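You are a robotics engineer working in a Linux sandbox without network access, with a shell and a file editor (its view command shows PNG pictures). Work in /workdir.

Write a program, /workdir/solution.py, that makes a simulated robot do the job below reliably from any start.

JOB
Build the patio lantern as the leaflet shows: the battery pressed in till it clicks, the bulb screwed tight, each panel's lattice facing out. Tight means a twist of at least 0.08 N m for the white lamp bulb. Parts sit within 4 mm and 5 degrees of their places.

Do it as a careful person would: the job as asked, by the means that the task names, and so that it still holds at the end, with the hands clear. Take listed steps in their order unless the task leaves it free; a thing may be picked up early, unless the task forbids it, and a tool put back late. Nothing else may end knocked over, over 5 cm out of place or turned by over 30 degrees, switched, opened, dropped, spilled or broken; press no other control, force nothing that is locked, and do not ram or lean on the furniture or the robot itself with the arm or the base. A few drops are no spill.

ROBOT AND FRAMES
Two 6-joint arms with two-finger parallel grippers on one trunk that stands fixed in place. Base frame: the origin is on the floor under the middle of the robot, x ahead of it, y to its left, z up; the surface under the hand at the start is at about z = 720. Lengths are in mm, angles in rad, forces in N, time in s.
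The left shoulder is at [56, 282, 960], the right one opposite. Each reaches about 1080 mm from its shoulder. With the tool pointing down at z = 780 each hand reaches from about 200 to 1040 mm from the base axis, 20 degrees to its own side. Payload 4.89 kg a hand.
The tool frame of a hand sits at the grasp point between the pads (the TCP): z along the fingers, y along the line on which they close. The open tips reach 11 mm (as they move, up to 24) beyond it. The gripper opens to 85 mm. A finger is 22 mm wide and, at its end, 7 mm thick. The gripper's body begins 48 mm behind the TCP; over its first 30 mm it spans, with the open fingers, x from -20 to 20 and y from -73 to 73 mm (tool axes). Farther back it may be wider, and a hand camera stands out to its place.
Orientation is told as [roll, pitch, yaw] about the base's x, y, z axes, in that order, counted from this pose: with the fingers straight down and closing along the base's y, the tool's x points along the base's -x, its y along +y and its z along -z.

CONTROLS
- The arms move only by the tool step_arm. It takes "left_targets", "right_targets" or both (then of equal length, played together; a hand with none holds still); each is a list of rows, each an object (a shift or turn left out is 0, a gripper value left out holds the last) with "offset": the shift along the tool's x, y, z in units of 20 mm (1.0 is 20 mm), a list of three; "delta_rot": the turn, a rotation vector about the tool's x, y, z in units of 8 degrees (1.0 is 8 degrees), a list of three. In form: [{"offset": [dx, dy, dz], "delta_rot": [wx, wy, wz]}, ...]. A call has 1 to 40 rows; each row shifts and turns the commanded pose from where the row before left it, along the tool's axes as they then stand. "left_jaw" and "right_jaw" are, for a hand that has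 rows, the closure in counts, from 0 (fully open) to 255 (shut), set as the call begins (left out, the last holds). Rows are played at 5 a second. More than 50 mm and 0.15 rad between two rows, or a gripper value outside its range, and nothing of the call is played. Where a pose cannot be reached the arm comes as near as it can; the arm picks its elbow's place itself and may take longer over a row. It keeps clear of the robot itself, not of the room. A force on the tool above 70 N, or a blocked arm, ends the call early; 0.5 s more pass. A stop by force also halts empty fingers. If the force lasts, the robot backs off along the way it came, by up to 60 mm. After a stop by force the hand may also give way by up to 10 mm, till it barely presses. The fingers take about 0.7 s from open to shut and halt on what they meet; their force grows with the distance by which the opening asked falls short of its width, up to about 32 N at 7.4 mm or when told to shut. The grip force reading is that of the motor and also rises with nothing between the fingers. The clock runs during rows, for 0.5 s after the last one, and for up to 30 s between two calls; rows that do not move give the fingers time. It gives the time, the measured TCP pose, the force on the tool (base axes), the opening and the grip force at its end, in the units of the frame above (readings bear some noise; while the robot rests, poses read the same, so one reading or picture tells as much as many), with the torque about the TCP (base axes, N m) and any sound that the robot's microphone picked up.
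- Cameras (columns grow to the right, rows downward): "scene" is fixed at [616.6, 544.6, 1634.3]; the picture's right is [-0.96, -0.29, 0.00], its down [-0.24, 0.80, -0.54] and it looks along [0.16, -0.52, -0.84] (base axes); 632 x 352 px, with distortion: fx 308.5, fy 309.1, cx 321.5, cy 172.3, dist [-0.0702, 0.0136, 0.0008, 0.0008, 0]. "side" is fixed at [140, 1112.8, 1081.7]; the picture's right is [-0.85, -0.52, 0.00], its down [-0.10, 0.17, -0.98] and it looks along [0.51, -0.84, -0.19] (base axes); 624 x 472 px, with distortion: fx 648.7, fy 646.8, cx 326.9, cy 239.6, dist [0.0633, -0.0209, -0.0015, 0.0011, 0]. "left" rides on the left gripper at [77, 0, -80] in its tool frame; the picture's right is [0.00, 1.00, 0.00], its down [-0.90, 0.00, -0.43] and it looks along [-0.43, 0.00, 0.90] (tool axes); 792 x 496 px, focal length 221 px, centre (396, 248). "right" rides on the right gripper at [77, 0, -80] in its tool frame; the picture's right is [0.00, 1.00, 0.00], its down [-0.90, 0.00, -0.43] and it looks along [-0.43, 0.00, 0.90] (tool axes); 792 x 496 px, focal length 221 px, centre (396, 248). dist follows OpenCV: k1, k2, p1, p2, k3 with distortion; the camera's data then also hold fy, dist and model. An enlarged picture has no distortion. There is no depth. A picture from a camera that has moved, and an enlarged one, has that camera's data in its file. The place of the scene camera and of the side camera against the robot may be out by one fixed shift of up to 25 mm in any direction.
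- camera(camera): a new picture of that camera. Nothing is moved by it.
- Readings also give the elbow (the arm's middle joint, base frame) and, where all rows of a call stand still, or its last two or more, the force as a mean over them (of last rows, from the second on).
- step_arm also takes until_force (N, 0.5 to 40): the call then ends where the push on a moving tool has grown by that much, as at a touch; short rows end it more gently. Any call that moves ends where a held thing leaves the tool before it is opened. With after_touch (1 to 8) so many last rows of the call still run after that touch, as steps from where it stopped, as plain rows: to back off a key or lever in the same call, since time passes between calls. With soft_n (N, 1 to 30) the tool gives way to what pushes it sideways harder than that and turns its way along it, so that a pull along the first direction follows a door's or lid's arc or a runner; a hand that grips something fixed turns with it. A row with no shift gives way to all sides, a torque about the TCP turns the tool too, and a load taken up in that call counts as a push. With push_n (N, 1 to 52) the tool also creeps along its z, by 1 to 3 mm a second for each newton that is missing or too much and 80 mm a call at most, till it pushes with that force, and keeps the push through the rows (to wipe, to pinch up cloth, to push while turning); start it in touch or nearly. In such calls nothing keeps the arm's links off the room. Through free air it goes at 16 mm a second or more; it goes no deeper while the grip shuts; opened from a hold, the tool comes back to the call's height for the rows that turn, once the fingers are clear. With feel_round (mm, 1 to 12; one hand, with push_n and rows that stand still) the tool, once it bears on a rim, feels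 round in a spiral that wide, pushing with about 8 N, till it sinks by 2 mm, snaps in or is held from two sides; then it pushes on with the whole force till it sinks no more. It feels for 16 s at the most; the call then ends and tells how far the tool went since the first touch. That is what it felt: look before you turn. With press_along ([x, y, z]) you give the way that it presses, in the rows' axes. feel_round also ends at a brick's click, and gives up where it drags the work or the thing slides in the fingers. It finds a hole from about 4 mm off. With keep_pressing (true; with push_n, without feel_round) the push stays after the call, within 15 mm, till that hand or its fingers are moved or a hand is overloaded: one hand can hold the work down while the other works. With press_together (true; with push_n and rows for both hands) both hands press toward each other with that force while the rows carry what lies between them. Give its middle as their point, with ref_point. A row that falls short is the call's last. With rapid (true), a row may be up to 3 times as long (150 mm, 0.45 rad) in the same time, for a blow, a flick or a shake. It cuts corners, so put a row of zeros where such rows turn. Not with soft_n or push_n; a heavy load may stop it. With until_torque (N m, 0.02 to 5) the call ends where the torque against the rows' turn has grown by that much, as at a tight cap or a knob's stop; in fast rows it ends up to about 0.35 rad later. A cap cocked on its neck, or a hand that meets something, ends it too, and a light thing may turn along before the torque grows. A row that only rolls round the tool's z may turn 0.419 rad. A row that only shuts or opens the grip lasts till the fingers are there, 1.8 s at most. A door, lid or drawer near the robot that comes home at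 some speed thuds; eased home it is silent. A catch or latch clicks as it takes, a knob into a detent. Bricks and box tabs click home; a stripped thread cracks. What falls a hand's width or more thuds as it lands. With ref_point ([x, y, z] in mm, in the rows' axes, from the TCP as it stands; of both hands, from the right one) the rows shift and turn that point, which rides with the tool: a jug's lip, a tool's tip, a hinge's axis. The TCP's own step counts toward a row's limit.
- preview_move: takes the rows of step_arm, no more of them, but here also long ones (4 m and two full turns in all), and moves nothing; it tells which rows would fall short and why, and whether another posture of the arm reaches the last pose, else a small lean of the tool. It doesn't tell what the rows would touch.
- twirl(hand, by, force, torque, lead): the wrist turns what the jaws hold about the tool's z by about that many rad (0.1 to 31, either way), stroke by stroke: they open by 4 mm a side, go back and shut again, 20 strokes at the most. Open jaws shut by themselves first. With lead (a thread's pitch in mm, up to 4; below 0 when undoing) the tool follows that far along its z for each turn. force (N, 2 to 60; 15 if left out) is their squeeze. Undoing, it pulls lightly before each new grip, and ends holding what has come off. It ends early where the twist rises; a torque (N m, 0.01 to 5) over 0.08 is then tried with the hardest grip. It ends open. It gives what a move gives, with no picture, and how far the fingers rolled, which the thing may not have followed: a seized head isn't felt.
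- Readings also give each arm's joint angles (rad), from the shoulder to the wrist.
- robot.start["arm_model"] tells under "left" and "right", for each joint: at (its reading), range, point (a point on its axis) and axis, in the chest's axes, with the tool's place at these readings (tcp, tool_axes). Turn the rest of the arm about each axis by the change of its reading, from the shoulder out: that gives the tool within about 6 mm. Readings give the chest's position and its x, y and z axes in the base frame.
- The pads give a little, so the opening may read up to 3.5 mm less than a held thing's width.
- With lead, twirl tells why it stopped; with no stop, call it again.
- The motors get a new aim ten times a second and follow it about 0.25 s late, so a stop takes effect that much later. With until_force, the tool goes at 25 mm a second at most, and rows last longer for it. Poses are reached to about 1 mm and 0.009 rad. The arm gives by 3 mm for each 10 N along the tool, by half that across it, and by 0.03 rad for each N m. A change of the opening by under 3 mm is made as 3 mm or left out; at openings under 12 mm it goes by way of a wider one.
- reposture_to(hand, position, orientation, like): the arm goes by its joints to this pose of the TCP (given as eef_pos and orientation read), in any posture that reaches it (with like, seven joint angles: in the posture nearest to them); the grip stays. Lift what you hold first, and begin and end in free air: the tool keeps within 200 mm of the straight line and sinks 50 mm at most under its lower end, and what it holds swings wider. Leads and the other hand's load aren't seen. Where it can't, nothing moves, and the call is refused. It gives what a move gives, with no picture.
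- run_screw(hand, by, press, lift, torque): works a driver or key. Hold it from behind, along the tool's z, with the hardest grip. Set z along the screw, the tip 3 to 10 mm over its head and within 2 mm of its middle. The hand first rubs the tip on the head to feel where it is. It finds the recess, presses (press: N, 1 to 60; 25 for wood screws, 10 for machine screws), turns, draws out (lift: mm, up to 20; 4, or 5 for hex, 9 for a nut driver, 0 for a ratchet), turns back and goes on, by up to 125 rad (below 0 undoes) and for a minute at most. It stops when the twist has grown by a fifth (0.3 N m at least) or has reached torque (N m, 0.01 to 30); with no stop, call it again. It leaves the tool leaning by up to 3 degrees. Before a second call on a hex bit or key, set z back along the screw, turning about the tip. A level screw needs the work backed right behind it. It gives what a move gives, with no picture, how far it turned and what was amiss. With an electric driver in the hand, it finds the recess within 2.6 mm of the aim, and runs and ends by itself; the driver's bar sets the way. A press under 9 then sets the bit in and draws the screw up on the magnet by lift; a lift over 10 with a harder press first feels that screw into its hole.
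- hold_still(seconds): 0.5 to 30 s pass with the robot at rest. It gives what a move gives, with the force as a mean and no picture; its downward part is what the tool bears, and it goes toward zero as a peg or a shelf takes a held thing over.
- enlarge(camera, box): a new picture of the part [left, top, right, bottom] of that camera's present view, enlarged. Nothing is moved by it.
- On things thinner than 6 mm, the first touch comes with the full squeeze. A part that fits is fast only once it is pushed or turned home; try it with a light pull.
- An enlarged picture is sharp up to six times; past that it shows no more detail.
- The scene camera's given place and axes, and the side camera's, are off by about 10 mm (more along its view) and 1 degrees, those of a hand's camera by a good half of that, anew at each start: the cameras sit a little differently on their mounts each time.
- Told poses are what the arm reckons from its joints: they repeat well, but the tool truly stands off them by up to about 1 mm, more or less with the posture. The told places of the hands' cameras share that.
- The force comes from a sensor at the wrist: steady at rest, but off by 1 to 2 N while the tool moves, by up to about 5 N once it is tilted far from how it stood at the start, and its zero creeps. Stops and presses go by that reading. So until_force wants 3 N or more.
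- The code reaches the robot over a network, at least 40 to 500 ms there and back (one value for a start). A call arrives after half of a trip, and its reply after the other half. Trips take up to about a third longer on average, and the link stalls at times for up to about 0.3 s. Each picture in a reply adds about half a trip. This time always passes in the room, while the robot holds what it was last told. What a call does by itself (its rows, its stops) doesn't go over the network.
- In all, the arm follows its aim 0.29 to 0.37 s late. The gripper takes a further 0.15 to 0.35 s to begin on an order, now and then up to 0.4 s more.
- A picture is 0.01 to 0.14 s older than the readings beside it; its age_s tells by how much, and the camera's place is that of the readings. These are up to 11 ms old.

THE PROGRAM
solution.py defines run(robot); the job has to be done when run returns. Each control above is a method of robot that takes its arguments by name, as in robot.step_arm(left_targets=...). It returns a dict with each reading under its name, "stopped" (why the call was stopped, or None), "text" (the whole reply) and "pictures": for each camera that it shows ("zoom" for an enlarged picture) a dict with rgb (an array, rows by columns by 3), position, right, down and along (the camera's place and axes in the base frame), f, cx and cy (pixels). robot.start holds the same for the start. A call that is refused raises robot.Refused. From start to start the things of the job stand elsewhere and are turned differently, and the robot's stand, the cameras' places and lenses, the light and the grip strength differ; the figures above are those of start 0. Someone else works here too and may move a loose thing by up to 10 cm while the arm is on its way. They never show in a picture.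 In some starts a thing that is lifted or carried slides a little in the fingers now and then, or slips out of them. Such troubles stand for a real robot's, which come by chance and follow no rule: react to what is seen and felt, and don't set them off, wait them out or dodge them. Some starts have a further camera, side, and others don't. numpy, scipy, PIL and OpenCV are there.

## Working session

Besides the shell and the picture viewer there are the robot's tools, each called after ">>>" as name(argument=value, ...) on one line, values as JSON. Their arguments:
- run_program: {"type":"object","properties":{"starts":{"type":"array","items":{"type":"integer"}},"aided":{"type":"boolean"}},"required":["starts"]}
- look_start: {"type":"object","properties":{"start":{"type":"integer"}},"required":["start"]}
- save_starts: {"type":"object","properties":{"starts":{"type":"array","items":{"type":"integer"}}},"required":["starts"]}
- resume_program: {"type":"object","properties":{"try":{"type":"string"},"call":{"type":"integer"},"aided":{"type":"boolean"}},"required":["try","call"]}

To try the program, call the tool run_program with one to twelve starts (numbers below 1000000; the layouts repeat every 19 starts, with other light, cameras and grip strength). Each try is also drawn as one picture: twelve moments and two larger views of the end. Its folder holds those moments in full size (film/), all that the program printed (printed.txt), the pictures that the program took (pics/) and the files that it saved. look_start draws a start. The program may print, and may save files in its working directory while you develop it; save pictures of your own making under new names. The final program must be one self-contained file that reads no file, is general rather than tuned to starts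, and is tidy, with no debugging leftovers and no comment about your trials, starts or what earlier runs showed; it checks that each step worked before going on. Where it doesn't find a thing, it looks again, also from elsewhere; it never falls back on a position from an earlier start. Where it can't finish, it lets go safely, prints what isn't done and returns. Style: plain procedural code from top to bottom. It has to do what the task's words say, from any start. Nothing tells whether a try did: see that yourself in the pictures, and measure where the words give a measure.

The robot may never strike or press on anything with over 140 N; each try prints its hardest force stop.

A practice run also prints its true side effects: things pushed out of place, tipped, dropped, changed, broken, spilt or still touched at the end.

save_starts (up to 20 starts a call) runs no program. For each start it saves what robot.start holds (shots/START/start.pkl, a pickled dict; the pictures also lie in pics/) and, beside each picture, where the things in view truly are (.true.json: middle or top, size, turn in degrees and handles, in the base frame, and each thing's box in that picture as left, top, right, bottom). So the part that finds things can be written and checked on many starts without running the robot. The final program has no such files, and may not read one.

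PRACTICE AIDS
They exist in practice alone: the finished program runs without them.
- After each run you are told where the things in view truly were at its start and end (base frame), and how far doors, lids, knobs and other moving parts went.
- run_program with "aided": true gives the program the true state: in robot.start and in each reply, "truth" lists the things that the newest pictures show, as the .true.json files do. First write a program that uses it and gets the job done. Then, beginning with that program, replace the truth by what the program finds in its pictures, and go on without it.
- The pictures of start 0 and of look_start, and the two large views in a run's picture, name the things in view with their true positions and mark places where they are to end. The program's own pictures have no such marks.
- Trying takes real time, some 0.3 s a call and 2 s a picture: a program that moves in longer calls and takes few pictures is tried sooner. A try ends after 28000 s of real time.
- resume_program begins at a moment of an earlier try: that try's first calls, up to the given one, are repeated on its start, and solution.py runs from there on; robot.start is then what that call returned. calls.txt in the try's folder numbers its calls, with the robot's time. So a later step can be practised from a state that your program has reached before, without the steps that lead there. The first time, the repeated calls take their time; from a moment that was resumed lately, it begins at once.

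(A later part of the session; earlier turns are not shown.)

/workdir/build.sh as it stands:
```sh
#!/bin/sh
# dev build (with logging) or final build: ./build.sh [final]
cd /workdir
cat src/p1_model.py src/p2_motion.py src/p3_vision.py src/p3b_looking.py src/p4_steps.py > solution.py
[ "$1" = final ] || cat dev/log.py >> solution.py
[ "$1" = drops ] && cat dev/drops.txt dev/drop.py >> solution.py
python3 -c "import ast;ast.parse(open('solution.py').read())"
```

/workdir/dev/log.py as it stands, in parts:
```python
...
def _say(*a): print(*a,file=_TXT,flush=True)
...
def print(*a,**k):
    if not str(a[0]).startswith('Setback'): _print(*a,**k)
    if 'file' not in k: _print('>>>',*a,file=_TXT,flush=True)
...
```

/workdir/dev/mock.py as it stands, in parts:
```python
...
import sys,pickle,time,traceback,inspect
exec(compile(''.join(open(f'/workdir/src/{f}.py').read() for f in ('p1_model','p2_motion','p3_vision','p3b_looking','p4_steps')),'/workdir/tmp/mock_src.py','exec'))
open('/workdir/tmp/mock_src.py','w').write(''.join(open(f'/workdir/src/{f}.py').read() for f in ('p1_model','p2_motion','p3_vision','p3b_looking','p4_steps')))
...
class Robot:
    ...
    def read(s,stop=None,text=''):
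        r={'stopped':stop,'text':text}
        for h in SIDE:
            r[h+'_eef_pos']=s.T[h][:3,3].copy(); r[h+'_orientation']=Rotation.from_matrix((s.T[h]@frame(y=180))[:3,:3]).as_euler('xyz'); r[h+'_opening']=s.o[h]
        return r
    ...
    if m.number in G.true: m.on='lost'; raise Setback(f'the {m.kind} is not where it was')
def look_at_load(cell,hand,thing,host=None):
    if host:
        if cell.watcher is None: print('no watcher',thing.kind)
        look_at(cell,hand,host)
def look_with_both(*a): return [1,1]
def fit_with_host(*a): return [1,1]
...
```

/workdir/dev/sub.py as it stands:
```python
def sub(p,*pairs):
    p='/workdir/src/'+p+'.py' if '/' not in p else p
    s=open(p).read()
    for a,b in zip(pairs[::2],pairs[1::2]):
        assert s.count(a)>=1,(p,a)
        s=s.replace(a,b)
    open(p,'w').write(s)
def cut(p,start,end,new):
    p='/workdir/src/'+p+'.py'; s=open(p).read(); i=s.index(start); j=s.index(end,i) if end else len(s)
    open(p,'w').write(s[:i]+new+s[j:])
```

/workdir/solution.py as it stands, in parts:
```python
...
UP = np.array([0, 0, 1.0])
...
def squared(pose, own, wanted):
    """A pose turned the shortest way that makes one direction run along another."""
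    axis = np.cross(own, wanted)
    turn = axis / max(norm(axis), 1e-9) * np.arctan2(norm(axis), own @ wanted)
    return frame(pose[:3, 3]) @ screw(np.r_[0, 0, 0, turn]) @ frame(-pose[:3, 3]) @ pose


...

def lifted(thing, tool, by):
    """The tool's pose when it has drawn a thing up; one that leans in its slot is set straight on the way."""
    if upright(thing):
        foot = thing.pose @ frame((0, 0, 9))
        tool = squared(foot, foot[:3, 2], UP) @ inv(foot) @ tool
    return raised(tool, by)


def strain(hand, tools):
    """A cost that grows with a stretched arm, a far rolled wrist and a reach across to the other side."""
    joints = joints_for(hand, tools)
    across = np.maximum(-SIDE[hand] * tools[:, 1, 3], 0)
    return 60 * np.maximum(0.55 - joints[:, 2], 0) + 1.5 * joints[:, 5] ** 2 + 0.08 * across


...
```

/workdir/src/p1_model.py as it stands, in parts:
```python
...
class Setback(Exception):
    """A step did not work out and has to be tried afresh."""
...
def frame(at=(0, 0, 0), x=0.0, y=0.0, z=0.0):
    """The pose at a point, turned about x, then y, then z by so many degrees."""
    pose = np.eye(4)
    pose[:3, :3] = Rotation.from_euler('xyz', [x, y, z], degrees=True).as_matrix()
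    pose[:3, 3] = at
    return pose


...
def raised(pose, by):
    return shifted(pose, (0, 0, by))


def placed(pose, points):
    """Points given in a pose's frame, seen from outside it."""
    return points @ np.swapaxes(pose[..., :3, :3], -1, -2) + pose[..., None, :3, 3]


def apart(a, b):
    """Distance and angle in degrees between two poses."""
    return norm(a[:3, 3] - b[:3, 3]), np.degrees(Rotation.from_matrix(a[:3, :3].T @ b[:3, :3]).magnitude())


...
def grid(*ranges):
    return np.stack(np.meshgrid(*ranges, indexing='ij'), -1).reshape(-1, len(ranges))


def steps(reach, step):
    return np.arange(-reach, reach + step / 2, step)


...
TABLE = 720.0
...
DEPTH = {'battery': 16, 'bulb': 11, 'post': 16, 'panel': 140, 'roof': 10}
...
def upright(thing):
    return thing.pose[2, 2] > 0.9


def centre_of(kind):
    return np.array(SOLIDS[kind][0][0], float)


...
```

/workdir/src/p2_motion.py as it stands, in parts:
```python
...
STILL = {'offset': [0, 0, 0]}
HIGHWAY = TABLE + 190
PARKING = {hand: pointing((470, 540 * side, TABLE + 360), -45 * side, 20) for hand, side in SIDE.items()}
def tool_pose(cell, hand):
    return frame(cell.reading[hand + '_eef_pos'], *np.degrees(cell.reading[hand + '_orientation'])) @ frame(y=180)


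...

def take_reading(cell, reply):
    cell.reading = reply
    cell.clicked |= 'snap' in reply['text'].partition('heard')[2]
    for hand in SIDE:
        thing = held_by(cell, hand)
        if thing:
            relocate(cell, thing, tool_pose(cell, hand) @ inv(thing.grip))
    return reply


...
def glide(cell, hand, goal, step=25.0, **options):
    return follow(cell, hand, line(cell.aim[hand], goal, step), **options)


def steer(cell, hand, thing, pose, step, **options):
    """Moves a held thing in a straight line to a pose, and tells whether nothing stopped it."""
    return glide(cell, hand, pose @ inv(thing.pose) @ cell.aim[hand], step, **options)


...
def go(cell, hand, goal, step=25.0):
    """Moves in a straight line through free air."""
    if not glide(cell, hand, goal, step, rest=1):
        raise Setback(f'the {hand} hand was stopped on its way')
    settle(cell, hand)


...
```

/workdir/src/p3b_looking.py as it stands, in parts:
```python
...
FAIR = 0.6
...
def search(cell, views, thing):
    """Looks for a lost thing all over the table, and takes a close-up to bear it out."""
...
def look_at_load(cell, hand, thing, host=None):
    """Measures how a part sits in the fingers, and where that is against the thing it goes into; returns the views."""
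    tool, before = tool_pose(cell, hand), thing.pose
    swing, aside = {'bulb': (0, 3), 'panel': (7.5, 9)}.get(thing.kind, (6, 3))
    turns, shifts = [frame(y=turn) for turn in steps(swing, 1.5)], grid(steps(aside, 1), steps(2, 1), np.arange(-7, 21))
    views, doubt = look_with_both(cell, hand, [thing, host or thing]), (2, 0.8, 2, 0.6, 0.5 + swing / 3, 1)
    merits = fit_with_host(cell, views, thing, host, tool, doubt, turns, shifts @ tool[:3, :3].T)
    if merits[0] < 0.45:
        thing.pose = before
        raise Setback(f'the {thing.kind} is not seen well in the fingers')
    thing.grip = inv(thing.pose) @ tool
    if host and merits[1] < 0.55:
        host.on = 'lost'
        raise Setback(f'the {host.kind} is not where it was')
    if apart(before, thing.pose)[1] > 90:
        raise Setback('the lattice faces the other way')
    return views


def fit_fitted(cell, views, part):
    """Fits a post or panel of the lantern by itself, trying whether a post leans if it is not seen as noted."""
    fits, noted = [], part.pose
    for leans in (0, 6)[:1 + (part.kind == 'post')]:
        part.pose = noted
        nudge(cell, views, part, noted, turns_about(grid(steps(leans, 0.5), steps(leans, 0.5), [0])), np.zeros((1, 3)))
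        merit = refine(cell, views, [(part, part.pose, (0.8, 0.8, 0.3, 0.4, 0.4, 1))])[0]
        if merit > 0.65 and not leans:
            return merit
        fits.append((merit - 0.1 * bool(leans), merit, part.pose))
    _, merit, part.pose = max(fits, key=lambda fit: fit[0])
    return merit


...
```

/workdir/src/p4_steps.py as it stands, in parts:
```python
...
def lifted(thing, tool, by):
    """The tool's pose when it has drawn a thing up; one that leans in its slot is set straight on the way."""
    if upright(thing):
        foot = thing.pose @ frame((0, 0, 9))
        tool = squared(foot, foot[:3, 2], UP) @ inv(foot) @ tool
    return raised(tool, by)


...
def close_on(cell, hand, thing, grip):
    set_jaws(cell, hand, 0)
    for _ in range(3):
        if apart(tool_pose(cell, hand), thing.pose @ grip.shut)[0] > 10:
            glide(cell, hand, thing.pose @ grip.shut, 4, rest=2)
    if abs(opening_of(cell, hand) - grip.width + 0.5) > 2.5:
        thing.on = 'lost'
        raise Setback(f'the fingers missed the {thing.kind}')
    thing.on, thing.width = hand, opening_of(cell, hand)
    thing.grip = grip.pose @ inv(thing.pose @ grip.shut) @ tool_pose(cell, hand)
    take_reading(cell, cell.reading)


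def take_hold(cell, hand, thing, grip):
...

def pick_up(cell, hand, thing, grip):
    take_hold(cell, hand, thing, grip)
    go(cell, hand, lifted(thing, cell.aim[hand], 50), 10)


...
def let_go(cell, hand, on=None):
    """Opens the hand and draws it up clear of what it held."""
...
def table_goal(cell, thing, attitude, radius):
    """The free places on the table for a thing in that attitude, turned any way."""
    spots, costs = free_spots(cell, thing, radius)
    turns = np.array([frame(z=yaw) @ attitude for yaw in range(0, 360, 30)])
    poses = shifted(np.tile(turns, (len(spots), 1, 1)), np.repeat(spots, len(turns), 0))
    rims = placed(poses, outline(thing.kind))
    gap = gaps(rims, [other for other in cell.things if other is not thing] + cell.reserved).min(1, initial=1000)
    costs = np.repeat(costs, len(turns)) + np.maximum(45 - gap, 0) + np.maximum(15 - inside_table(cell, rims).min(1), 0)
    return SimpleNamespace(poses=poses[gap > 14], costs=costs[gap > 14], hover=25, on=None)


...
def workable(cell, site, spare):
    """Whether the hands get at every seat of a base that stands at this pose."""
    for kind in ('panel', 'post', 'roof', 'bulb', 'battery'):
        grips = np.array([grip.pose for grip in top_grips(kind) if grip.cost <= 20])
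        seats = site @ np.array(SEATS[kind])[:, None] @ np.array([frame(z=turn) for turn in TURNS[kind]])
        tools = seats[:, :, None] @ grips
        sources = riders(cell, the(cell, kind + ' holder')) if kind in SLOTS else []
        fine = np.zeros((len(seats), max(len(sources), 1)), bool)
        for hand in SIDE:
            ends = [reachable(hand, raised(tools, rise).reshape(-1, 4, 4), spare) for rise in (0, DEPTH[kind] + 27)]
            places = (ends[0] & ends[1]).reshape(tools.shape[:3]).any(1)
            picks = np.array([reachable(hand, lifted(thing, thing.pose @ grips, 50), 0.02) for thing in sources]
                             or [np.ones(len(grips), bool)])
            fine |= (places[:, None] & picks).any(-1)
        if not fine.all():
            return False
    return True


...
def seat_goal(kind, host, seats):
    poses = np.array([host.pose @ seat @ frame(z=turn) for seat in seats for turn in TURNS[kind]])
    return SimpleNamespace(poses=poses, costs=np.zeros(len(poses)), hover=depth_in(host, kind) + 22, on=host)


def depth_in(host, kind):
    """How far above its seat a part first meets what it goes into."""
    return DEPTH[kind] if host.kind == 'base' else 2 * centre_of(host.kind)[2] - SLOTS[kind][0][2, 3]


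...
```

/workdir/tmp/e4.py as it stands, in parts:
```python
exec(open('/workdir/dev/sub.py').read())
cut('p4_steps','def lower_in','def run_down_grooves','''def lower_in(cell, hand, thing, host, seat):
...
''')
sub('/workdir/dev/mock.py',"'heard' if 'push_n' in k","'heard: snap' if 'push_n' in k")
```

```bash
cd /workdir && cat > dev/slides.py <<'EOF'
import re,glob,sys
for f in sorted(glob.glob('runs/0*_start*/trace.txt')):
    if int(f[5:8])<int(sys.argv[1]): continue
    prev=None
    for l in open(f):
        if 'close_on' in l: prev=(0,0,0); z0=float(re.search(r'\[\s*(-?[\d.]+)\s+(-?[\d.]+)\s+([\d.]+)\s*\] F',l)[3])
        m=re.search(r'HELD (\w+) d=\[\s*(-?[\d.]+)\s+(-?[\d.]+)\s+(-?[\d.]+)\s*\] tilt=(\d+)/(\d+)',l)
        if m:
            d=tuple(float(m[i]) for i in (2,3,4)); o=float(re.search(r' o ([\d.]+)',l)[1])
            if prev is not None and max(abs(a)-abs(b) for a,b in zip(d,prev))>3.5 and o>2:
                z=float(re.search(r'\[\s*(-?[\d.]+)\s+(-?[\d.]+)\s+([\d.]+)\s*\] F',l)[3])
                print(f[5:].split('/')[0],l.split()[0],l.split()[3],m[1],'from',prev,'to',d,'tilt',m[5],m[6],'rise',round(z-z0),'o',o)
            prev=d
EOF
python3 dev/slides.py 10 | cut -c1-170 | head -70
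```

```text
017_start11 347 insert/carry/travel panel from (1.8, -0.3, -0.4) to (1.0, 0.1, 4.8) tilt 0 0 rise 185 o 4.5
017_start2 62 pick_up/go/glide battery from (0, 0, 0) to (26.8, 0.1, 42.0) tilt 90 90 rise 50 o 44.4
018_start0 101 insert/carry/travel battery from (-0.8, -0.2, 0.4) to (-0.6, -0.1, 49.4) tilt 0 0 rise 49 o 31.3
018_start0 166 pick_up/go/glide bulb from (0.8, 0.4, 0.0) to (18.3, 4.2, 47.9) tilt 92 90 rise 50 o 45.3
018_start13 304 pick_up/go/glide panel from (0.0, -0.2, -0.1) to (10.2, -3.1, 33.1) tilt 7 3 rise 35 o 14.1
018_start13 384 pick_up/go/glide panel from (0.7, 1.8, -0.8) to (4.3, 1.1, 24.9) tilt 7 3 rise 45 o 14.1
018_start13 463 look_round/look_round/travel panel from (-0.1, -0.5, -4.3) to (2.3, -4.1, -4.4) tilt 17 19 rise 230 o 4.5
018_start14 83 pick_up/go/glide battery from (0, 0, 0) to (21.7, 3.9, 44.3) tilt 90 90 rise 50 o 49.2
018_start14 323 pick_up/go/glide panel from (-0.1, 0.5, -0.3) to (-0.4, -3.4, 45.6) tilt 7 3 rise 45 o 12.8
018_start14 351 pick_up/go/glide panel from (0, 0, 0) to (-2.4, -0.7, 18.6) tilt 6 6 rise 50 o 4.3
018_start14 379 pick_up/go/glide panel from (1.4, -0.5, -0.1) to (1.1, 2.2, 9.7) tilt 4 3 rise 30 o 12.8
018_start14 383 insert/carry/travel panel from (0.8, -1.1, 9.1) to (1.5, 0.2, 15.6) tilt 0 0 rise 183 o 4.3
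018_start14 405 insert/carry/travel panel from (-0.1, 0.3, 0.0) to (-1.0, 57.5, 65.3) tilt 6 5 rise 60 o 12.8
018_start14 445 pick_up/go/glide panel from (0, 0, 0) to (-1.0, 0.7, 8.6) tilt 64 64 rise 50 o 4.3
018_start14 446 insert/carry/travel panel from (-1.0, 0.7, 8.6) to (0.3, 1.5, 12.7) tilt 65 64 rise 218 o 4.3
018_start14 452 insert/line_up/glide panel from (0.5, 1.2, 12.3) to (-5.4, -0.5, 4.8) tilt 1 0 rise 57 o 4.3
018_start15 270 insert/carry/travel panel from (2.0, 0.2, -0.1) to (10.4, 59.2, 62.5) tilt 3 3 rise 60 o 14.1
018_start15 340 pick_up/go/glide panel from (-1.5, -0.3, -0.5) to (-7.5, -3.4, 39.3) tilt 7 3 rise 40 o 14.1
018_start15 417 pick_up/go/glide panel from (-1.1, 0.6, -0.4) to (5.8, -3.1, 44.9) tilt 7 4 rise 45 o 14.1
018_start15 439 pick_up/go/glide panel from (0, 0, 0) to (4.2, -1.1, 19.0) tilt 5 6 rise 50 o 4.4
018_start15 484 insert/carry/travel panel from (-0.4, -0.6, -0.0) to (-0.6, -9.4, 30.2) tilt 4 6 rise 51 o 14.1
018_start15 545 pick_up/go/glide panel from (0, 0, 0) to (-4.7, 2.0, 6.4) tilt 134 46 rise 50 o 4.4
018_start16 303 insert/carry/travel panel from (1.0, 0.1, -0.6) to (2.6, -6.1, 28.3) tilt 2 3 rise 50 o 14.0
018_start16 356 insert/carry/travel panel from (1.3, 0.3, -0.5) to (0.5, 59.1, 64.2) tilt 3 3 rise 60 o 14.0
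018_start16 403 pick_up/go/glide panel from (0, 0, 0) to (-2.4, 1.6, 16.3) tilt 4 3 rise 30 o 4.5
018_start16 404 pick_up/go/glide panel from (-2.4, 1.6, 16.3) to (-6.1, -0.0, 30.0) tilt 5 3 rise 30 o 14.0
018_start17 296 insert/carry/travel panel from (-0.1, 0.9, -0.6) to (-28.6, 58.8, 99.1) tilt 3 3 rise 100 o 14.0
018_start17 393 insert/carry/travel panel from (1.8, 1.0, -0.9) to (-0.1, -5.8, 91.0) tilt 7 4 rise 91 o 14.0
018_start17 416 pick_up/go/glide panel from (0, 0, 0) to (-3.6, 1.2, 17.4) tilt 7 7 rise 49 o 4.5
018_start18 371 insert/carry/travel panel from (-0.4, 1.4, -0.3) to (79.1, 104.8, 195.5) tilt 7 2 rise 190 o 14.0
018_start20 66 set_down/carry/travel battery from (1.8, -0.9, -0.9) to (44.1, -2.3, 90.5) tilt 90 90 rise 100 o 69.1
018_start21 105 insert/carry/travel battery from (0.2, 0.6, -0.3) to (-1.2, -5.2, 176.7) tilt 48 0 rise 196 o 31.3
018_start22 194 insert/carry/travel post from (0.9, -0.4, -0.0) to (13.1, 0.7, 67.9) tilt 0 0 rise 69 o 29.3
018_start22 241 insert/carry/travel post from (-0.7, -0.5, -0.1) to (-0.7, -1.6, 49.9) tilt 0 0 rise 50 o 29.3
018_start22 288 insert/carry/travel post from (0.4, -1.1, -0.8) to (0.4, -0.4, 165.4) tilt 0 0 rise 186 o 29.3
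018_start22 337 pick_up/go/glide post from (1.3, 0.6, -0.7) to (1.1, 0.6, 34.2) tilt 0 0 rise 35 o 29.3
018_start23 64 set_down/carry/travel bulb from (0.6, 1.7, 0.4) to (371.9, 260.2, 1035.2) tilt 102 47 rise 223 o 45.2
018_start23 162 set_down/carry/travel battery from (2.9, 0.3, -1.5) to (68.4, -76.9, 153.3) tilt 90 51 rise 155 o 69.3
018_start7 344 insert/carry/travel panel from (-0.4, -0.6, -0.6) to (-35.7, -7.1, 208.9) tilt 68 1 rise 189 o 12.7
018_start7 471 insert/carry/travel panel from (0.7, 0.5, -0.4) to (5.5, 1.6, 105.6) tilt 12 0 rise 184 o 12.7
019_start7 75 place_base/drag_base/glide base from (0, 0, 0) to (3.9, -2.0, 0.6) tilt 0 0 rise 0 o 39.7
020_start0 63 pick_up/go/glide bulb from (0.3, 0.3, -0.4) to (340.9, 6.2, 688.5) tilt 101 90 rise 51 o 45.3
020_start13 109 set_down/carry/travel battery from (-0.3, 0.6, -0.1) to (-0.7, 0.7, 3.8) tilt 90 90 rise 193 o 60.0
020_start13 174 insert/carry/travel bulb from (-0.3, -0.6, -4.1) to (-0.7, -0.5, -9.2) tilt 0 0 rise 201 o 35.1
020_start13 310 pick_up/go/glide panel from (0.8, 0.5, -0.4) to (7.7, 9.7, 35.1) tilt 7 1 rise 36 o 14.1
020_start13 358 pick_up/go/glide panel from (0.0, 0.3, 0.5) to (0.4, -3.0, 44.4) tilt 4 0 rise 44 o 14.1
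020_start13 405 pick_up/go/glide panel from (-0.5, 1.1, -0.2) to (-2.4, -5.2, 35.1) tilt 7 1 rise 35 o 14.1
020_start13 455 pick_up/go/glide panel from (-0.1, -0.1, -0.3) to (-0.4, 1.8, 44.8) tilt 0 0 rise 45 o 14.1
020_start14 298 pick_up/go/glide panel from (-0.1, 0.5, -0.3) to (-0.6, -0.3, 44.7) tilt 1 0 rise 46 o 12.8
020_start14 342 pick_up/go/glide panel from (0, 0, 0) to (1.9, -0.2, 22.5) tilt 1 1 rise 30 o 4.3
020_start14 343 pick_up/go/glide panel from (1.9, -0.2, 22.5) to (0.9, -2.8, 29.5) tilt 2 1 rise 30 o 12.8
020_start14 368 insert/carry/travel panel from (1.5, -0.7, 1.9) to (1.1, 0.5, 7.0) tilt 0 0 rise 183 o 4.3
020_start14 391 insert/carry/travel panel from (-0.6, 0.6, -0.0) to (-0.0, -1.6, 59.0) tilt 1 0 rise 60 o 12.8
020_start14 413 pick_up/go/glide panel from (0, 0, 0) to (-0.7, 0.3, 7.2) tilt 1 0 rise 50 o 4.3
020_start14 438 pick_up/go/glide panel from (-0.1, -0.1, -0.7) to (-0.4, 7.0, 40.3) tilt 7 1 rise 40 o 12.8
020_start14 466 insert/line_up/glide panel from (0.2, 0.4, 0.4) to (4.4, 0.5, 0.9) tilt 1 0 rise 168 o 4.3
020_start15 272 insert/carry/travel panel from (-0.9, -0.4, -0.6) to (-9.4, -2.9, 58.2) tilt 2 0 rise 60 o 14.1
020_start15 320 pick_up/go/glide panel from (-1.0, -0.3, -0.2) to (3.6, 0.0, 40.0) tilt 0 1 rise 40 o 14.1
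020_start15 366 pick_up/go/glide panel from (-1.5, -0.3, -0.0) to (-3.2, -3.0, 44.9) tilt 3 0 rise 45 o 14.1
020_start15 413 pick_up/go/glide panel from (-0.8, 0.7, -0.2) to (-0.9, -2.1, 50.0) tilt 3 0 rise 50 o 14.1
020_start16 291 pick_up/go/glide panel from (0.5, 0.5, -0.5) to (-5.6, -63.0, 49.7) tilt 3 0 rise 50 o 14.0
020_start16 310 insert/carry/travel panel from (1.0, 0.3, -0.2) to (-3.0, -1.4, 9.5) tilt 15 15 rise 212 o 4.5
020_start16 358 insert/carry/travel panel from (1.4, 0.1, 0.5) to (8.9, -64.1, 59.8) tilt 4 0 rise 60 o 14.0
020_start16 445 pick_up/go/glide panel from (0, 0, 0) to (8.3, -0.4, -2.0) tilt 180 1 rise 50 o 4.5
020_start16 532 pick_up/go/glide panel from (1.3, 0.1, -0.6) to (4.1, -2.0, 29.5) tilt 3 1 rise 30 o 14.0
020_start17 278 insert/carry/travel panel from (-0.1, 1.3, -1.1) to (-32.1, 28.8, 83.7) tilt 20 0 rise 101 o 14.0
020_start17 375 insert/carry/travel panel from (1.2, 0.8, 0.6) to (0.6, -4.3, 90.9) tilt 7 0 rise 90 o 14.0
020_start18 315 insert/carry/travel panel from (-1.2, 0.9, -0.6) to (-45.2, 22.3, 179.1) tilt 7 8 rise 183 o 14.0
020_start18 478 insert/carry/travel panel from (1.0, -0.9, 1.9) to (-31.4, 16.3, 184.7) tilt 7 0 rise 183 o 14.0
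020_start20 66 set_down/carry/travel battery from (1.3, -0.7, -1.4) to (45.3, -10.0, 80.8) tilt 180 90 rise 100 o 69.1
```

```bash
cd /workdir && python3 dev/slides.py 21 | cut -c1-170; echo; python3 dev/slides.py 19 | grep '^020' | grep -E 'o (4\.[0-9]|19|20|21|22|23|24|34|35|36)\b' | tail -n +5 | cut -c1-170; grep -h 'slipped' runs/02[123]_start*/trace.txt | sort | uniq -c
```

```text
021_start27 274 pick_up/go/glide panel from (0, 0, 0) to (-5.8, 1.1, 22.0) tilt 0 1 rise 50 o 4.5
021_start27 429 insert/carry/travel panel from (0.5, 0.0, 0.4) to (0.6, -0.6, 5.0) tilt 0 0 rise 184 o 4.5
021_start28 117 place_base/drag_base/glide base from (0, 0, 0) to (-4.0, 0.6, 0.8) tilt 0 1 rise 0 o 39.2
021_start28 494 insert/carry/travel panel from (0.9, 0.9, 0.7) to (0.8, -0.5, 5.3) tilt 0 0 rise 184 o 4.4
021_start28 510 run_down_grooves/steer/glide panel from (1.0, -0.8, 0.6) to (1.0, -1.7, 4.5) tilt 1 0 rise 32 o 4.4
021_start28 563 insert/carry/travel roof from (-0.7, -0.2, -0.1) to (-1.1, -0.5, 4.7) tilt 0 0 rise 191 o 24.0
021_start28 600 insert/carry/travel roof from (-1.3, -0.5, 0.1) to (-0.7, -0.3, 5.0) tilt 0 1 rise 190 o 24.0
021_start29 403 pick_up/go/glide panel from (0, 0, 0) to (0.7, -0.1, 5.9) tilt 1 0 rise 50 o 4.3
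021_start35 370 insert/carry/travel panel from (0.3, 0.8, -0.3) to (0.5, 1.1, 5.2) tilt 0 0 rise 194 o 4.3
021_start35 371 insert/carry/travel panel from (0.5, 1.1, 5.2) to (0.2, 1.3, 12.2) tilt 0 0 rise 184 o 4.3
022_start38 117 insert/carry/travel battery from (0.6, -1.1, -0.0) to (0.3, -1.0, 4.0) tilt 0 0 rise 194 o 22.0
022_start38 424 pick_up/go/glide panel from (0, 0, 0) to (1.5, 1.0, 4.2) tilt 0 0 rise 51 o 4.3
022_start38 476 insert/carry/travel roof from (0.0, 1.0, 0.2) to (-0.3, 1.5, 6.3) tilt 0 0 rise 189 o 24.1
022_start43 330 pick_up/go/glide panel from (0, 0, 0) to (-0.4, 0.5, 25.9) tilt 0 0 rise 50 o 4.4
022_start43 425 insert/carry/travel panel from (0.2, 0.7, 1.0) to (-0.1, 0.2, 10.0) tilt 0 0 rise 184 o 4.4
023_start44 197 pick_up/go/glide post from (0, 0, 0) to (3.8, 0.4, 18.9) tilt 0 0 rise 50 o 20.0
023_start44 330 pick_up/go/glide panel from (0, 0, 0) to (-0.3, 0.1, 25.5) tilt 0 0 rise 50 o 4.4
023_start44 439 insert/carry/travel roof from (-0.3, 0.4, -0.6) to (-0.2, 0.8, 6.5) tilt 1 0 rise 191 o 24.0
023_start45 327 pick_up/go/glide panel from (0, 0, 0) to (0.5, 0.4, 6.2) tilt 0 0 rise 50 o 4.3
023_start45 330 insert/carry/travel panel from (1.4, 0.1, 6.3) to (0.9, 0.7, 11.4) tilt 0 0 rise 183 o 4.3
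023_start47 107 place_base/drag_base/glide base from (0, 0, 0) to (-3.9, 0.6, 1.5) tilt 0 0 rise 0 o 39.0
023_start47 410 insert/carry/travel panel from (-0.0, 0.7, 0.3) to (0.7, -0.6, 7.2) tilt 0 0 rise 183 o 4.5
023_start49 206 insert/carry/travel post from (-0.0, -0.6, -0.5) to (-0.3, -0.3, 5.2) tilt 1 1 rise 44 o 19.9
023_start50 66 set_down/carry/travel battery from (0.6, 0.8, -0.2) to (1.1, 0.9, 5.0) tilt 1 0 rise 196 o 59.8
023_start50 319 insert/carry/travel panel from (0.5, 0.8, -0.0) to (0.2, 0.7, 3.7) tilt 0 0 rise 184 o 4.4

020_start14 466 insert/line_up/glide panel from (0.2, 0.4, 0.4) to (4.4, 0.5, 0.9) tilt 1 0 rise 168 o 4.3
020_start16 310 insert/carry/travel panel from (1.0, 0.3, -0.2) to (-3.0, -1.4, 9.5) tilt 15 15 rise 212 o 4.5
020_start16 445 pick_up/go/glide panel from (0, 0, 0) to (8.3, -0.4, -2.0) tilt 180 1 rise 50 o 4.5
020_start21 400 pick_up/go/glide post from (0, 0, 0) to (4.1, 1.1, -0.5) tilt 3 0 rise 50 o 20.1
020_start22 425 insert/carry/travel panel from (-0.4, -1.5, -0.7) to (0.1, -0.4, 6.6) tilt 1 0 rise 184 o 4.4
020_start23 575 lower_in/go/glide panel from (1.9, 2.3, 0.7) to (2.1, 1.3, 4.9) tilt 0 0 rise 168 o 4.3
020_start7 341 insert/line_up/glide panel from (-0.3, 0.1, -1.6) to (2.5, -0.0, -5.6) tilt 0 0 rise 46 o 4.3
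020_start7 463 pick_up/go/glide panel from (0, 0, 0) to (-9.5, 3.0, 1.9) tilt 2 0 rise 49 o 4.3
      1 >>> Setback: the battery slipped out of the fingers.
      3 >>> Setback: the panel slipped out of the fingers.
      1 >>> Setback: the post slipped out of the fingers.
      1 >>> Setback: the roof slipped out of the fingers.
```

```bash
cd /workdir && cp -r src tmp/src_023 && cat > tmp/ed.py <<'EOF'
exec(open('/workdir/dev/sub.py').read())
sub('p2_motion',"HIGHWAY = TABLE + 190","HIGHWAY = TABLE + 204\nHOVER = 34",
"""def take_reading(cell, reply):""","""def overhang(thing):
    \"\"\"How far beyond the TCP a held thing has its middle.\"\"\"
    return placed(inv(thing.grip), centre_of(thing.kind)[None])[0, 2]


def take_reading(cell, reply):""")
cut('p3b_looking',"def look_at_load(","    if host and merits[1] < 0.55:",'''def fit_load(cell, hand, thing, host):
    """Fits a held part wherever it may have slid to, and notes its grip if it is seen well; returns views and merits."""
    tool, before, slid = tool_pose(cell, hand), thing.pose, overhang(thing) - thing.first_overhang
    swing, aside = {'bulb': (0, 3), 'panel': (7.5, 9)}.get(thing.kind, (6, 3))
    turns = [frame(y=turn) for turn in steps(swing, 1.5)]
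    shifts = grid(steps(aside, 1), steps(2, 1), np.arange(-7 - max(slid, 0), max(30 - slid, 8))) @ tool[:3, :3].T
    views, doubt = look_with_both(cell, hand, [thing, host or thing]), (2, 0.8, 2, 0.6, 0.5 + swing / 3, 1)
    merits = fit_with_host(cell, views, thing, host, tool, doubt, turns, shifts)
    if merits[0] < 0.45:
        thing.pose = before
    thing.grip = inv(thing.pose) @ tool
    return views, merits


def look_at_load(cell, hand, thing, host=None):
    """Measures how a part sits in the fingers, and where that is against the thing it goes into; returns the views."""
    before = thing.pose
    views, merits = fit_load(cell, hand, thing, host)
    if merits[0] < 0.45:
        raise Setback(f'the {thing.kind} is not seen well in the fingers')
''')
sub('p3b_looking',"""def fit_fitted(""","""def hangs_loose(cell, hand, thing):
    \"\"\"Whether a held part is seen to have slid out to the finger tips; if not, its grip stays as noted.\"\"\"
    pose, grip = thing.pose, thing.grip
    merits = fit_load(cell, hand, thing, None)[1]
    if merits[0] > FAIR and overhang(thing) > thing.first_overhang + 12 and apart(pose, thing.pose)[1] < 90:
        return True
    thing.pose, thing.grip = pose, grip
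    return False


def fit_fitted(""")
sub('p4_steps',"""    thing.grip = grip.pose @ inv(thing.pose @ grip.shut) @ tool_pose(cell, hand)
""","""    thing.grip = grip.pose @ inv(thing.pose @ grip.shut) @ tool_pose(cell, hand)
    thing.first_overhang = overhang(thing)
""",
"""def pick_up(cell, hand, thing, grip):
    take_hold(cell, hand, thing, grip)
    go(cell, hand, lifted(thing, cell.aim[hand], 50), 10)
""","""def stand_back(cell, hand, thing, stood):
    \"\"\"Lowers a lifted thing to where it stood, and tells whether it got there; if not, it is lifted again.\"\"\"
    target = lifted(SimpleNamespace(pose=stood), stood, 0)
    for rise in (thing.pose[2, 3] - target[2, 3], -5):
        steer(cell, hand, thing, raised(target, rise), 2, until_force=4)
    stopped_high = thing.pose[2, 3] > target[2, 3] + 6
    if stopped_high or glide(cell, hand, raised(cell.aim[hand], -30), 2, until_force=4):
        go(cell, hand, raised(cell.aim[hand], 25), 10)
        return False
    return True


def pick_up(cell, hand, thing, grip):
    \"\"\"Takes and lifts a thing; one that slides to the finger tips is stood back and taken afresh.\"\"\"
    host = thing.on
    for may_retake in (upright(thing), False):
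        take_hold(cell, hand, thing, grip)
        stood = thing.pose
        go(cell, hand, lifted(thing, cell.aim[hand], 50), 10)
        if not (may_retake and hangs_loose(cell, hand, thing) and stand_back(cell, hand, thing, stood)):
            return
        let_go(cell, hand, host)
        thing.pose = stood
""",
"for rise in (0, DEPTH[kind] + 27)]","for rise in (0, DEPTH[kind] + HOVER + 5)]",
"hover=depth_in(host, kind) + 22","hover=depth_in(host, kind) + HOVER",
"costs=costs[gap > 14], hover=25, on=None","costs=costs[gap > 14], hover=HOVER, on=None")
sub('/workdir/dev/mock.py',"def look_with_both(*a)","def hangs_loose(*a): return False\ndef look_with_both(*a)")
EOF
python3 tmp/ed.py; awk 'length>128{print FILENAME": "FNR": "length}' src/*.py; sed -n '/^def fit_load/,/^def fit_fitted/p' src/p3b_looking.py
```

```text
def fit_load(cell, hand, thing, host):
    """Fits a held part wherever it may have slid to, and notes its grip if it is seen well; returns views and merits."""
    tool, before, slid = tool_pose(cell, hand), thing.pose, overhang(thing) - thing.first_overhang
    swing, aside = {'bulb': (0, 3), 'panel': (7.5, 9)}.get(thing.kind, (6, 3))
    turns = [frame(y=turn) for turn in steps(swing, 1.5)]
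    shifts = grid(steps(aside, 1), steps(2, 1), np.arange(-7 - max(slid, 0), max(30 - slid, 8))) @ tool[:3, :3].T
    views, doubt = look_with_both(cell, hand, [thing, host or thing]), (2, 0.8, 2, 0.6, 0.5 + swing / 3, 1)
    merits = fit_with_host(cell, views, thing, host, tool, doubt, turns, shifts)
    if merits[0] < 0.45:
        thing.pose = before
    thing.grip = inv(thing.pose) @ tool
    return views, merits


def look_at_load(cell, hand, thing, host=None):
    """Measures how a part sits in the fingers, and where that is against the thing it goes into; returns the views."""
    before = thing.pose
    views, merits = fit_load(cell, hand, thing, host)
    if merits[0] < 0.45:
        raise Setback(f'the {thing.kind} is not seen well in the fingers')
    if host and merits[1] < 0.55:
        host.on = 'lost'
        raise Setback(f'the {host.kind} is not where it was')
    if apart(before, thing.pose)[1] > 90:
        raise Setback('the lattice faces the other way')
    return views


def hangs_loose(cell, hand, thing):
    """Whether a held part is seen to have slid out to the finger tips; if not, its grip stays as noted."""
    pose, grip = thing.pose, thing.grip
    merits = fit_load(cell, hand, thing, None)[1]
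    if merits[0] > FAIR and overhang(thing) > thing.first_overhang + 12 and apart(pose, thing.pose)[1] < 90:
        return True
    thing.pose, thing.grip = pose, grip
    return False


def fit_fitted(cell, views, part):
```

```bash
cd /workdir && cat > tmp/ed.py <<'EOF'
exec(open('/workdir/dev/sub.py').read())
cut('p4_steps',"def stand_back(","def pick_up(",'''def stand_back(cell, hand, thing, stood):
    """Lowers a lifted thing to where it stood, and tells whether it got there; if not, it is lifted again."""
    steer(cell, hand, thing, raised(plumb(stood), thing.pose[2, 3] - stood[2, 3]), 2, until_force=4)
    glide(cell, hand, raised(cell.aim[hand], -55), 2, until_force=4)
    if thing.pose[2, 3] > stood[2, 3] + 6:
        go(cell, hand, raised(cell.aim[hand], 25), 10)
        return False
    return True


''')
cut('p4_steps',"def lifted(","def strain(",'''def plumb(pose):
    """The pose of a part that leans in its slot, set straight."""
    return squared(pose @ frame((0, 0, 9)), pose[:3, 2], UP) @ frame((0, 0, -9))


def lifted(thing, tool, by):
    """The tool's pose when it has drawn a thing up; one that stands is set straight on the way."""
    return raised(plumb(thing.pose) @ inv(thing.pose) @ tool if upright(thing) else tool, by)


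''')
sub('p3b_looking',"""    turns = [frame(y=turn) for turn in steps(swing, 1.5)]
    shifts = grid(steps(aside, 1), steps(2, 1), np.arange(-7 - max(slid, 0), max(30 - slid, 8))) @ tool[:3, :3].T
""","""    turns = [frame(y=turn) for turn in steps(swing, 1.5)]
    axes = (squared(tool, tool[:3, 2], -UP) if tool[2, 2] < -0.7 else tool)[:3, :3]
    shifts = grid(steps(aside, 1), steps(2, 1), np.arange(-7 - max(slid, 0), max(30 - slid, 8))) @ axes.T
""")
EOF
python3 tmp/ed.py
cat > dev/slid.py <<'EOF'

# ======== dev: some parts are gripped too high, as after a long slide
_co2=close_on; _RNG2=np.random.default_rng(); _SEEN=set()
def close_on(cell,hand,thing,grip):
    top=upright(thing) and thing.kind!='base' and abs(grip.back[2]-1)<1e-6 and grip.pose[2,2]<-.7
    key=thing.number; s=0
    if top and key not in _SEEN and _RNG2.random()<.6:
        s=_RNG2.uniform(*{'panel':(15,25),'post':(15,29),'roof':(13,18),'bulb':(13,18),'battery':(8,12)}[thing.kind]); _say('>>> SLID',thing.kind,round(s))
        glide(cell,hand,raised(cell.aim[hand],s),5,rest=1); thing.pose=raised(thing.pose,s)
    if top: _SEEN.add(key)
    _co2(cell,hand,thing,grip); _S[0]=s
    if s:
        go(cell,hand,cell.aim[hand]); _PEND[0]=s
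_S=[0]; _PEND=[0]
def pick_up(cell, hand, thing, grip):
    host = thing.on
    for may_retake in (upright(thing), False):
        take_hold(cell, hand, thing, grip)
        s=_S[0]; stood = raised(thing.pose,-s)
        go(cell, hand, lifted(thing, cell.aim[hand], 50-s), 10)
        if not (may_retake and hangs_loose(cell, hand, thing) and stand_back(cell, hand, thing, stood)):
            return
        let_go(cell, hand, host)
        thing.pose = stood
EOF
cat >> dev/log.py <<'EOF'
    _hl=hangs_loose
    def hangs_loose(cell,hand,thing):
        r=_hl(cell,hand,thing)
        if r: _say('>>> LOOSE',thing.kind,round(overhang(thing)-thing.first_overhang))
        return r
    _sb=stand_back
    def stand_back(*a):
        r=_sb(*a); _say('>>> STOOD BACK',r); return r
EOF
./build.sh && cat dev/slid.py >> solution.py && (OMP_NUM_THREADS=1 python3 dev/mock.py none 'range(19)' -v & OMP_NUM_THREADS=1 python3 dev/mock.py move:base 'range(38)'; wait)
```

```text
none 0 L 0 547s cpu 4 picks 14 The lantern is built.
none 1 L 1 533s cpu 3 picks 13 The lantern is built.
none 2 L 2 556s cpu 4 picks 15 The lantern is built.
none 3 L 3 543s cpu 3 picks 14 The lantern is built.
none 4 L 4 574s cpu 4 picks 14 The lantern is built.
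none 5 L 5 576s cpu 4 picks 14 The lantern is built.
none 6 L 6 516s cpu 3 picks 13 The lantern is built.
none 7 L 7 550s cpu 4 picks 14 The lantern is built.
none 8 L 8 547s cpu 4 picks 14 The lantern is built.
none 9 L 9 642s cpu 7 picks 16 The lantern is built.
none 10 L 10 643s cpu 6 picks 16 The lantern is built.
none 11 L 11 528s cpu 4 picks 14 The lantern is built.
none 12 L 12 520s cpu 3 picks 13 The lantern is built.
none 13 L 13 607s cpu 5 picks 15 The lantern is built.
none 14 L 14 589s cpu 5 picks 15 The lantern is built.
none 15 L 15 570s cpu 3 picks 14 The lantern is built.
none 16 L 16 616s cpu 5 picks 16 The lantern is built.
none 17 L 17 537s cpu 4 picks 14 The lantern is built.
none 18 L 18 563s cpu 3 picks 14 The lantern is built.
none 19 of 19
move:base 38 of 38
```

>>> run_program(starts=[56,57,58,59,60,61], aided=true)

```text
start 56: the program ran to its end; ended at 1265 s after 530 calls; force stops 0; side effects: none; picture: runs/024_start56/film.png
truly, at the start (base frame, mm): lantern base middle [790.0, 2.0, 743.0], turned -155.0 degrees; grooved post middle [852.0, -229.0, 808.0], turned -64.0 degrees; grooved post middle [879.0, -284.0, 808.0], turned -64.0 degrees; grooved post middle [906.0, -340.0, 808.0], turned -64.0 degrees; grooved post middle [933.0, -396.0, 808.0], turned -64.0 degrees; lattice panel middle [834.0, 370.0, 797.0], turned 11.0 degrees; lattice panel middle [846.0, 311.0, 797.0], turned 11.0 degrees; lattice panel middle [857.0, 252.0, 797.0], turned 11.0 degrees; lattice panel middle [868.0, 193.0, 797.0], turned 11.0 degrees; lantern roof middle [683.0, -308.0, 748.0], turned -109.0 degrees; green battery pack middle [621.0, 231.0, 731.0], turned 156.0 degrees; white lamp bulb middle [622.0, 18.0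, 738.0], turned -150.0 degrees; panel holder middle [851.0, 286.0, 734.0], turned 11.0 degrees; post holder middle [893.0, -312.0, 737.0], turned 26.0 degrees
truly, at the end (base frame, mm): lantern base middle [762.0, 0.0, 743.0], turned -154.0 degrees; grooved post middle [684.0, 27.0, 812.0], turned -64.0 degrees; grooved post middle [735.0, -78.0, 812.0], turned 26.0 degrees; grooved post middle [789.0, 78.0, 812.0], turned 26.0 degrees; grooved post middle [839.0, -27.0, 812.0], turned 26.0 degrees; lattice panel middle [814.0, 26.0, 819.0], turned 115.0 degrees; lattice panel middle [787.0, -53.0, 819.0], turned 26.0 degrees; lattice panel middle [738.0, 52.0, 819.0], turned -154.0 degrees; lattice panel middle [710.0, -26.0, 819.0], turned -64.0 degrees; lantern roof middle [762.0, 0.0, 907.0], turned -65.0 degrees; green battery pack middle [748.0, 29.0, 752.0], turned -155.0 degrees; white lamp bulb middle [767.0, -11.0, 793.0], turned 117.0 degrees
The lantern is built.

start 57: the program ran to its end; ended at 1091 s after 499 calls; force stops 0; side effects: none; picture: runs/024_start57/film.png
truly, at the start (base frame, mm): lantern base middle [859.0, 39.0, 743.0], turned -154.0 degrees; grooved post middle [924.0, -146.0, 808.0], turned -98.0 degrees; grooved post middle [915.0, -208.0, 808.0], turned -98.0 degrees; grooved post middle [906.0, -269.0, 808.0], turned -98.0 degrees; grooved post middle [897.0, -330.0, 808.0], turned -98.0 degrees; lattice panel middle [929.0, 429.0, 797.0], turned -21.0 degrees; lattice panel middle [908.0, 373.0, 797.0], turned -21.0 degrees; lattice panel middle [886.0, 316.0, 797.0], turned -21.0 degrees; lattice panel middle [865.0, 260.0, 797.0], turned -21.0 degrees; lantern roof middle [689.0,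 -293.0, 748.0], turned 5.0 degrees; green battery pack middle [652.0, 397.0, 731.0], turned 61.0 degrees; white lamp bulb middle [627.0, 47.0, 738.0], turned -59.0 degrees; panel holder middle [898.0, 348.0, 734.0], turned -21.0 degrees; post holder middle [910.0, -238.0, 737.0], turned -8.0 degrees
truly, at the end (base frame, mm): lantern base middle [774.0, 70.0, 743.0], turned -158.0 degrees; grooved post middle [698.0, 102.0, 812.0], turned -68.0 degrees; grooved post middle [742.0, -6.0, 812.0], turned -158.0 degrees; grooved post middle [806.0, 145.0, 812.0], turned -158.0 degrees; grooved post middle [850.0, 38.0, 812.0], turned -157.0 degrees; lattice panel middle [827.0, 92.0, 819.0], turned 112.0 degrees; lattice panel middle [796.0, 15.0, 819.0], turned 23.0 degrees; lattice panel middle [753.0, 124.0, 819.0], turned -158.0 degrees; lattice panel middle [721.0, 47.0, 819.0], turned -68.0 degrees; lantern roof middle [774.0, 69.0, 907.0], turned 22.0 degrees; green battery pack middle [762.0, 99.0, 752.0], turned 22.0 degrees; white lamp bulb middle [779.0, 59.0, 793.0], turned -8.0 degrees
The lantern is built.

start 58: the program ran to its end; ended at 1140 s after 536 calls; force stops 0; side effects: none; picture: runs/024_start58/film.png
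truly, at the start (base frame, mm): lantern base middle [711.0, 26.0, 743.0], turned 26.0 degrees; grooved post middle [888.0, -105.0, 808.0], turned -85.0 degrees; grooved post middle [894.0, -166.0, 808.0], turned -85.0 degrees; grooved post middle [899.0, -228.0, 808.0], turned -85.0 degrees; grooved post middle [905.0, -290.0, 808.0], turned -85.0 degrees; lattice panel middle [912.0, 309.0, 797.0], turned 0.0 degrees; lattice panel middle [912.0, 249.0, 797.0], turned 0.0 degrees; lattice panel middle [911.0, 189.0, 797.0], turned 0.0 degrees; lattice panel middle [911.0, 129.0, 797.0], turned 0.0 degrees; lantern roof middle [707.0, -349.0, 748.0], turned 106.0 degrees; green battery pack middle [661.0, 282.0, 731.0], turned -152.0 degrees; white lamp bulb middle [767.0, 482.0, 738.0], turned 110.0 degrees
truly, at the end (base frame, mm): lantern base middle [711.0, 26.0, 743.0], turned 26.0 degrees; grooved post middle [634.0, 53.0, 812.0], turned -64.0 degrees; grooved post middle [684.0, -51.0, 812.0], turned -155.0 degrees; grooved post middle [738.0, 104.0, 812.0], turned 25.0 degrees; grooved post middle [789.0, -1.0, 812.0], turned 26.0 degrees; lattice panel middle [763.0, 51.0, 819.0], turned 116.0 degrees; lattice panel middle [736.0, -27.0, 819.0], turned 25.0 degrees; lattice panel middle [685.0, 79.0, 819.0], turned -154.0 degrees; lattice panel middle [659.0, 1.0, 819.0], turned -64.0 degrees; lantern roof middle [711.0, 25.0, 907.0], turned 116.0 degrees; green battery pack middle [725.0, -3.0, 752.0], turned -155.0 degrees; white lamp bulb middle [706.0, 37.0, 793.0], turned 107.0 degrees
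The lantern is built.

start 59: the program ran to its end; ended at 1289 s after 595 calls; force stops 0; side effects: none; picture: runs/024_start59/film.png
truly, at the start (base frame, mm): lantern base middle [770.0, 17.0, 743.0], turned -91.0 degrees; grooved post middle [926.0, -168.0, 808.0], turned -83.0 degrees; grooved post middle [934.0, -230.0, 808.0], turned -83.0 degrees; grooved post middle [942.0, -291.0, 808.0], turned -83.0 degrees; grooved post middle [950.0, -353.0, 808.0], turned -83.0 degrees; lattice panel middle [908.0, 364.0, 797.0], turned -21.0 degrees; lattice panel middle [886.0, 308.0, 797.0], turned -21.0 degrees; lattice panel middle [864.0, 252.0, 797.0], turned -21.0 degrees; lattice panel middle [842.0, 196.0, 797.0], turned -21.0 degrees; lantern roof middle [742.0, -308.0, 748.0], turned -60.0 degrees; green battery pack middle [626.0, -42.0, 731.0], turned -123.0 degrees; white lamp bulb middle [928.0, 35.0, 738.0], turned -106.0 degrees; panel holder middle [877.0, 284.0, 734.0], turned -21.0 degrees; post holder middle [938.0, -261.0, 737.0], turned 7.0 degrees
truly, at the end (base frame, mm): lantern base middle [741.0, 12.0, 743.0], turned -91.0 degrees; grooved post middle [681.0, -45.0, 812.0], turned -91.0 degrees; grooved post middle [684.0, 72.0, 812.0], turned -91.0 degrees; grooved post middle [798.0, -47.0, 812.0], turned -1.0 degrees; grooved post middle [800.0, 69.0, 812.0], turned -91.0 degrees; lattice panel middle [798.0, 11.0, 819.0], turned 89.0 degrees; lattice panel middle [741.0, 70.0, 819.0], turned 178.0 degrees; lattice panel middle [740.0, -46.0, 819.0], turned -1.0 degrees; lattice panel middle [682.0, 14.0, 819.0], turned -91.0 degrees; lantern roof middle [741.0, 12.0, 907.0], turned -91.0 degrees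; green battery pack middle [709.0, 13.0, 752.0], turned -91.0 degrees; white lamp bulb middle [753.0, 12.0, 793.0], turned 95.0 degrees
The lantern is built.

start 60: the program ran to its end; ended at 1122 s after 549 calls; force stops 0; side effects: none; picture: runs/024_start60/film.png
truly, at the start (base frame, mm): lantern base middle [754.0, 47.0, 743.0], turned 86.0 degrees; grooved post middle [857.0, -158.0, 808.0], turned -81.0 degrees; grooved post middle [867.0, -220.0, 808.0], turned -81.0 degrees; grooved post middle [876.0, -281.0, 808.0], turned -81.0 degrees; grooved post middle [885.0, -342.0, 808.0], turned -81.0 degrees; lattice panel middle [880.0, 432.0, 797.0], turned -4.0 degrees; lattice panel middle [876.0, 372.0, 797.0], turned -4.0 degrees; lattice panel middle [872.0, 312.0, 797.0], turned -4.0 degrees; lattice panel middle [868.0, 252.0, 797.0], turned -4.0 degrees; lantern roof middle [675.0, -254.0, 748.0], turned -112.0 degrees; green battery pack middle [705.0, 482.0, 731.0], turned -21.0 degrees; white lamp bulb middle [745.0, 398.0, 738.0], turned -50.0 degrees; post holder middle [871.0, -250.0, 737.0], turned 9.0 degrees
truly, at the end (base frame, mm): lantern base middle [752.0, 34.0, 743.0], turned 89.0 degrees; grooved post middle [692.0, -24.0, 812.0], turned -91.0 degrees; grooved post middle [694.0, 93.0, 812.0], turned -1.0 degrees; grooved post middle [809.0, -25.0, 812.0], turned 0.0 degrees; grooved post middle [810.0, 91.0, 812.0], turned -1.0 degrees; lattice panel middle [809.0, 33.0, 819.0], turned 89.0 degrees; lattice panel middle [752.0, 91.0, 819.0], turned 179.0 degrees; lattice panel middle [751.0, -25.0, 819.0], turned -1.0 degrees; lattice panel middle [693.0, 35.0, 819.0], turned -91.0 degrees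; lantern roof middle [752.0, 33.0, 907.0], turned -91.0 degrees; green battery pack middle [784.0, 33.0, 752.0], turned 89.0 degrees; white lamp bulb middle [740.0, 34.0, 793.0], turned 165.0 degrees
The lantern is built.

start 61: the program ran to its end; ended at 1148 s after 551 calls; force stops 0; side effects: none; picture: runs/024_start61/film.png
truly, at the start (base frame, mm): lantern base middle [738.0, -57.0, 743.0], turned -50.0 degrees; grooved post middle [854.0, -225.0, 808.0], turned -96.0 degrees; grooved post middle [847.0, -286.0, 808.0], turned -96.0 degrees; grooved post middle [840.0, -348.0, 808.0], turned -96.0 degrees; grooved post middle [833.0, -410.0, 808.0], turned -96.0 degrees; lattice panel middle [764.0, 353.0, 797.0], turned -22.0 degrees; lattice panel middle [741.0, 297.0, 797.0], turned -22.0 degrees; lattice panel middle [719.0, 242.0, 797.0], turned -22.0 degrees; lattice panel middle [696.0, 186.0, 797.0], turned -22.0 degrees; lantern roof middle [666.0, -390.0, 748.0], turned -28.0 degrees; green battery pack middle [561.0, 281.0, 731.0], turned -29.0 degrees; white lamp bulb middle [683.0, 104.0, 738.0], turned 72.0 degrees; panel holder middle [731.0, 273.0, 734.0], turned -22.0 degrees
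truly, at the end (base frame, mm): lantern base middle [684.0, -36.0, 743.0], turned -46.0 degrees; grooved post middle [602.0, -35.0, 812.0], turned -46.0 degrees; grooved post middle [683.0, -118.0, 812.0], turned -136.0 degrees; grooved post middle [685.0, 46.0, 812.0], turned -136.0 degrees; grooved post middle [766.0, -37.0, 812.0], turned 44.0 degrees; lattice panel middle [725.0, 5.0, 819.0], turned 135.0 degrees; lattice panel middle [724.0, -77.0, 819.0], turned 44.0 degrees; lattice panel middle [643.0, 6.0, 819.0], turned -136.0 degrees; lattice panel middle [642.0, -76.0, 819.0], turned -45.0 degrees; lantern roof middle [683.0, -37.0, 907.0], turned 44.0 degrees; green battery pack middle [661.0, -59.0, 752.0], turned 134.0 degrees; white lamp bulb middle [692.0, -28.0, 793.0], turned 50.0 degrees
The lantern is built.
```

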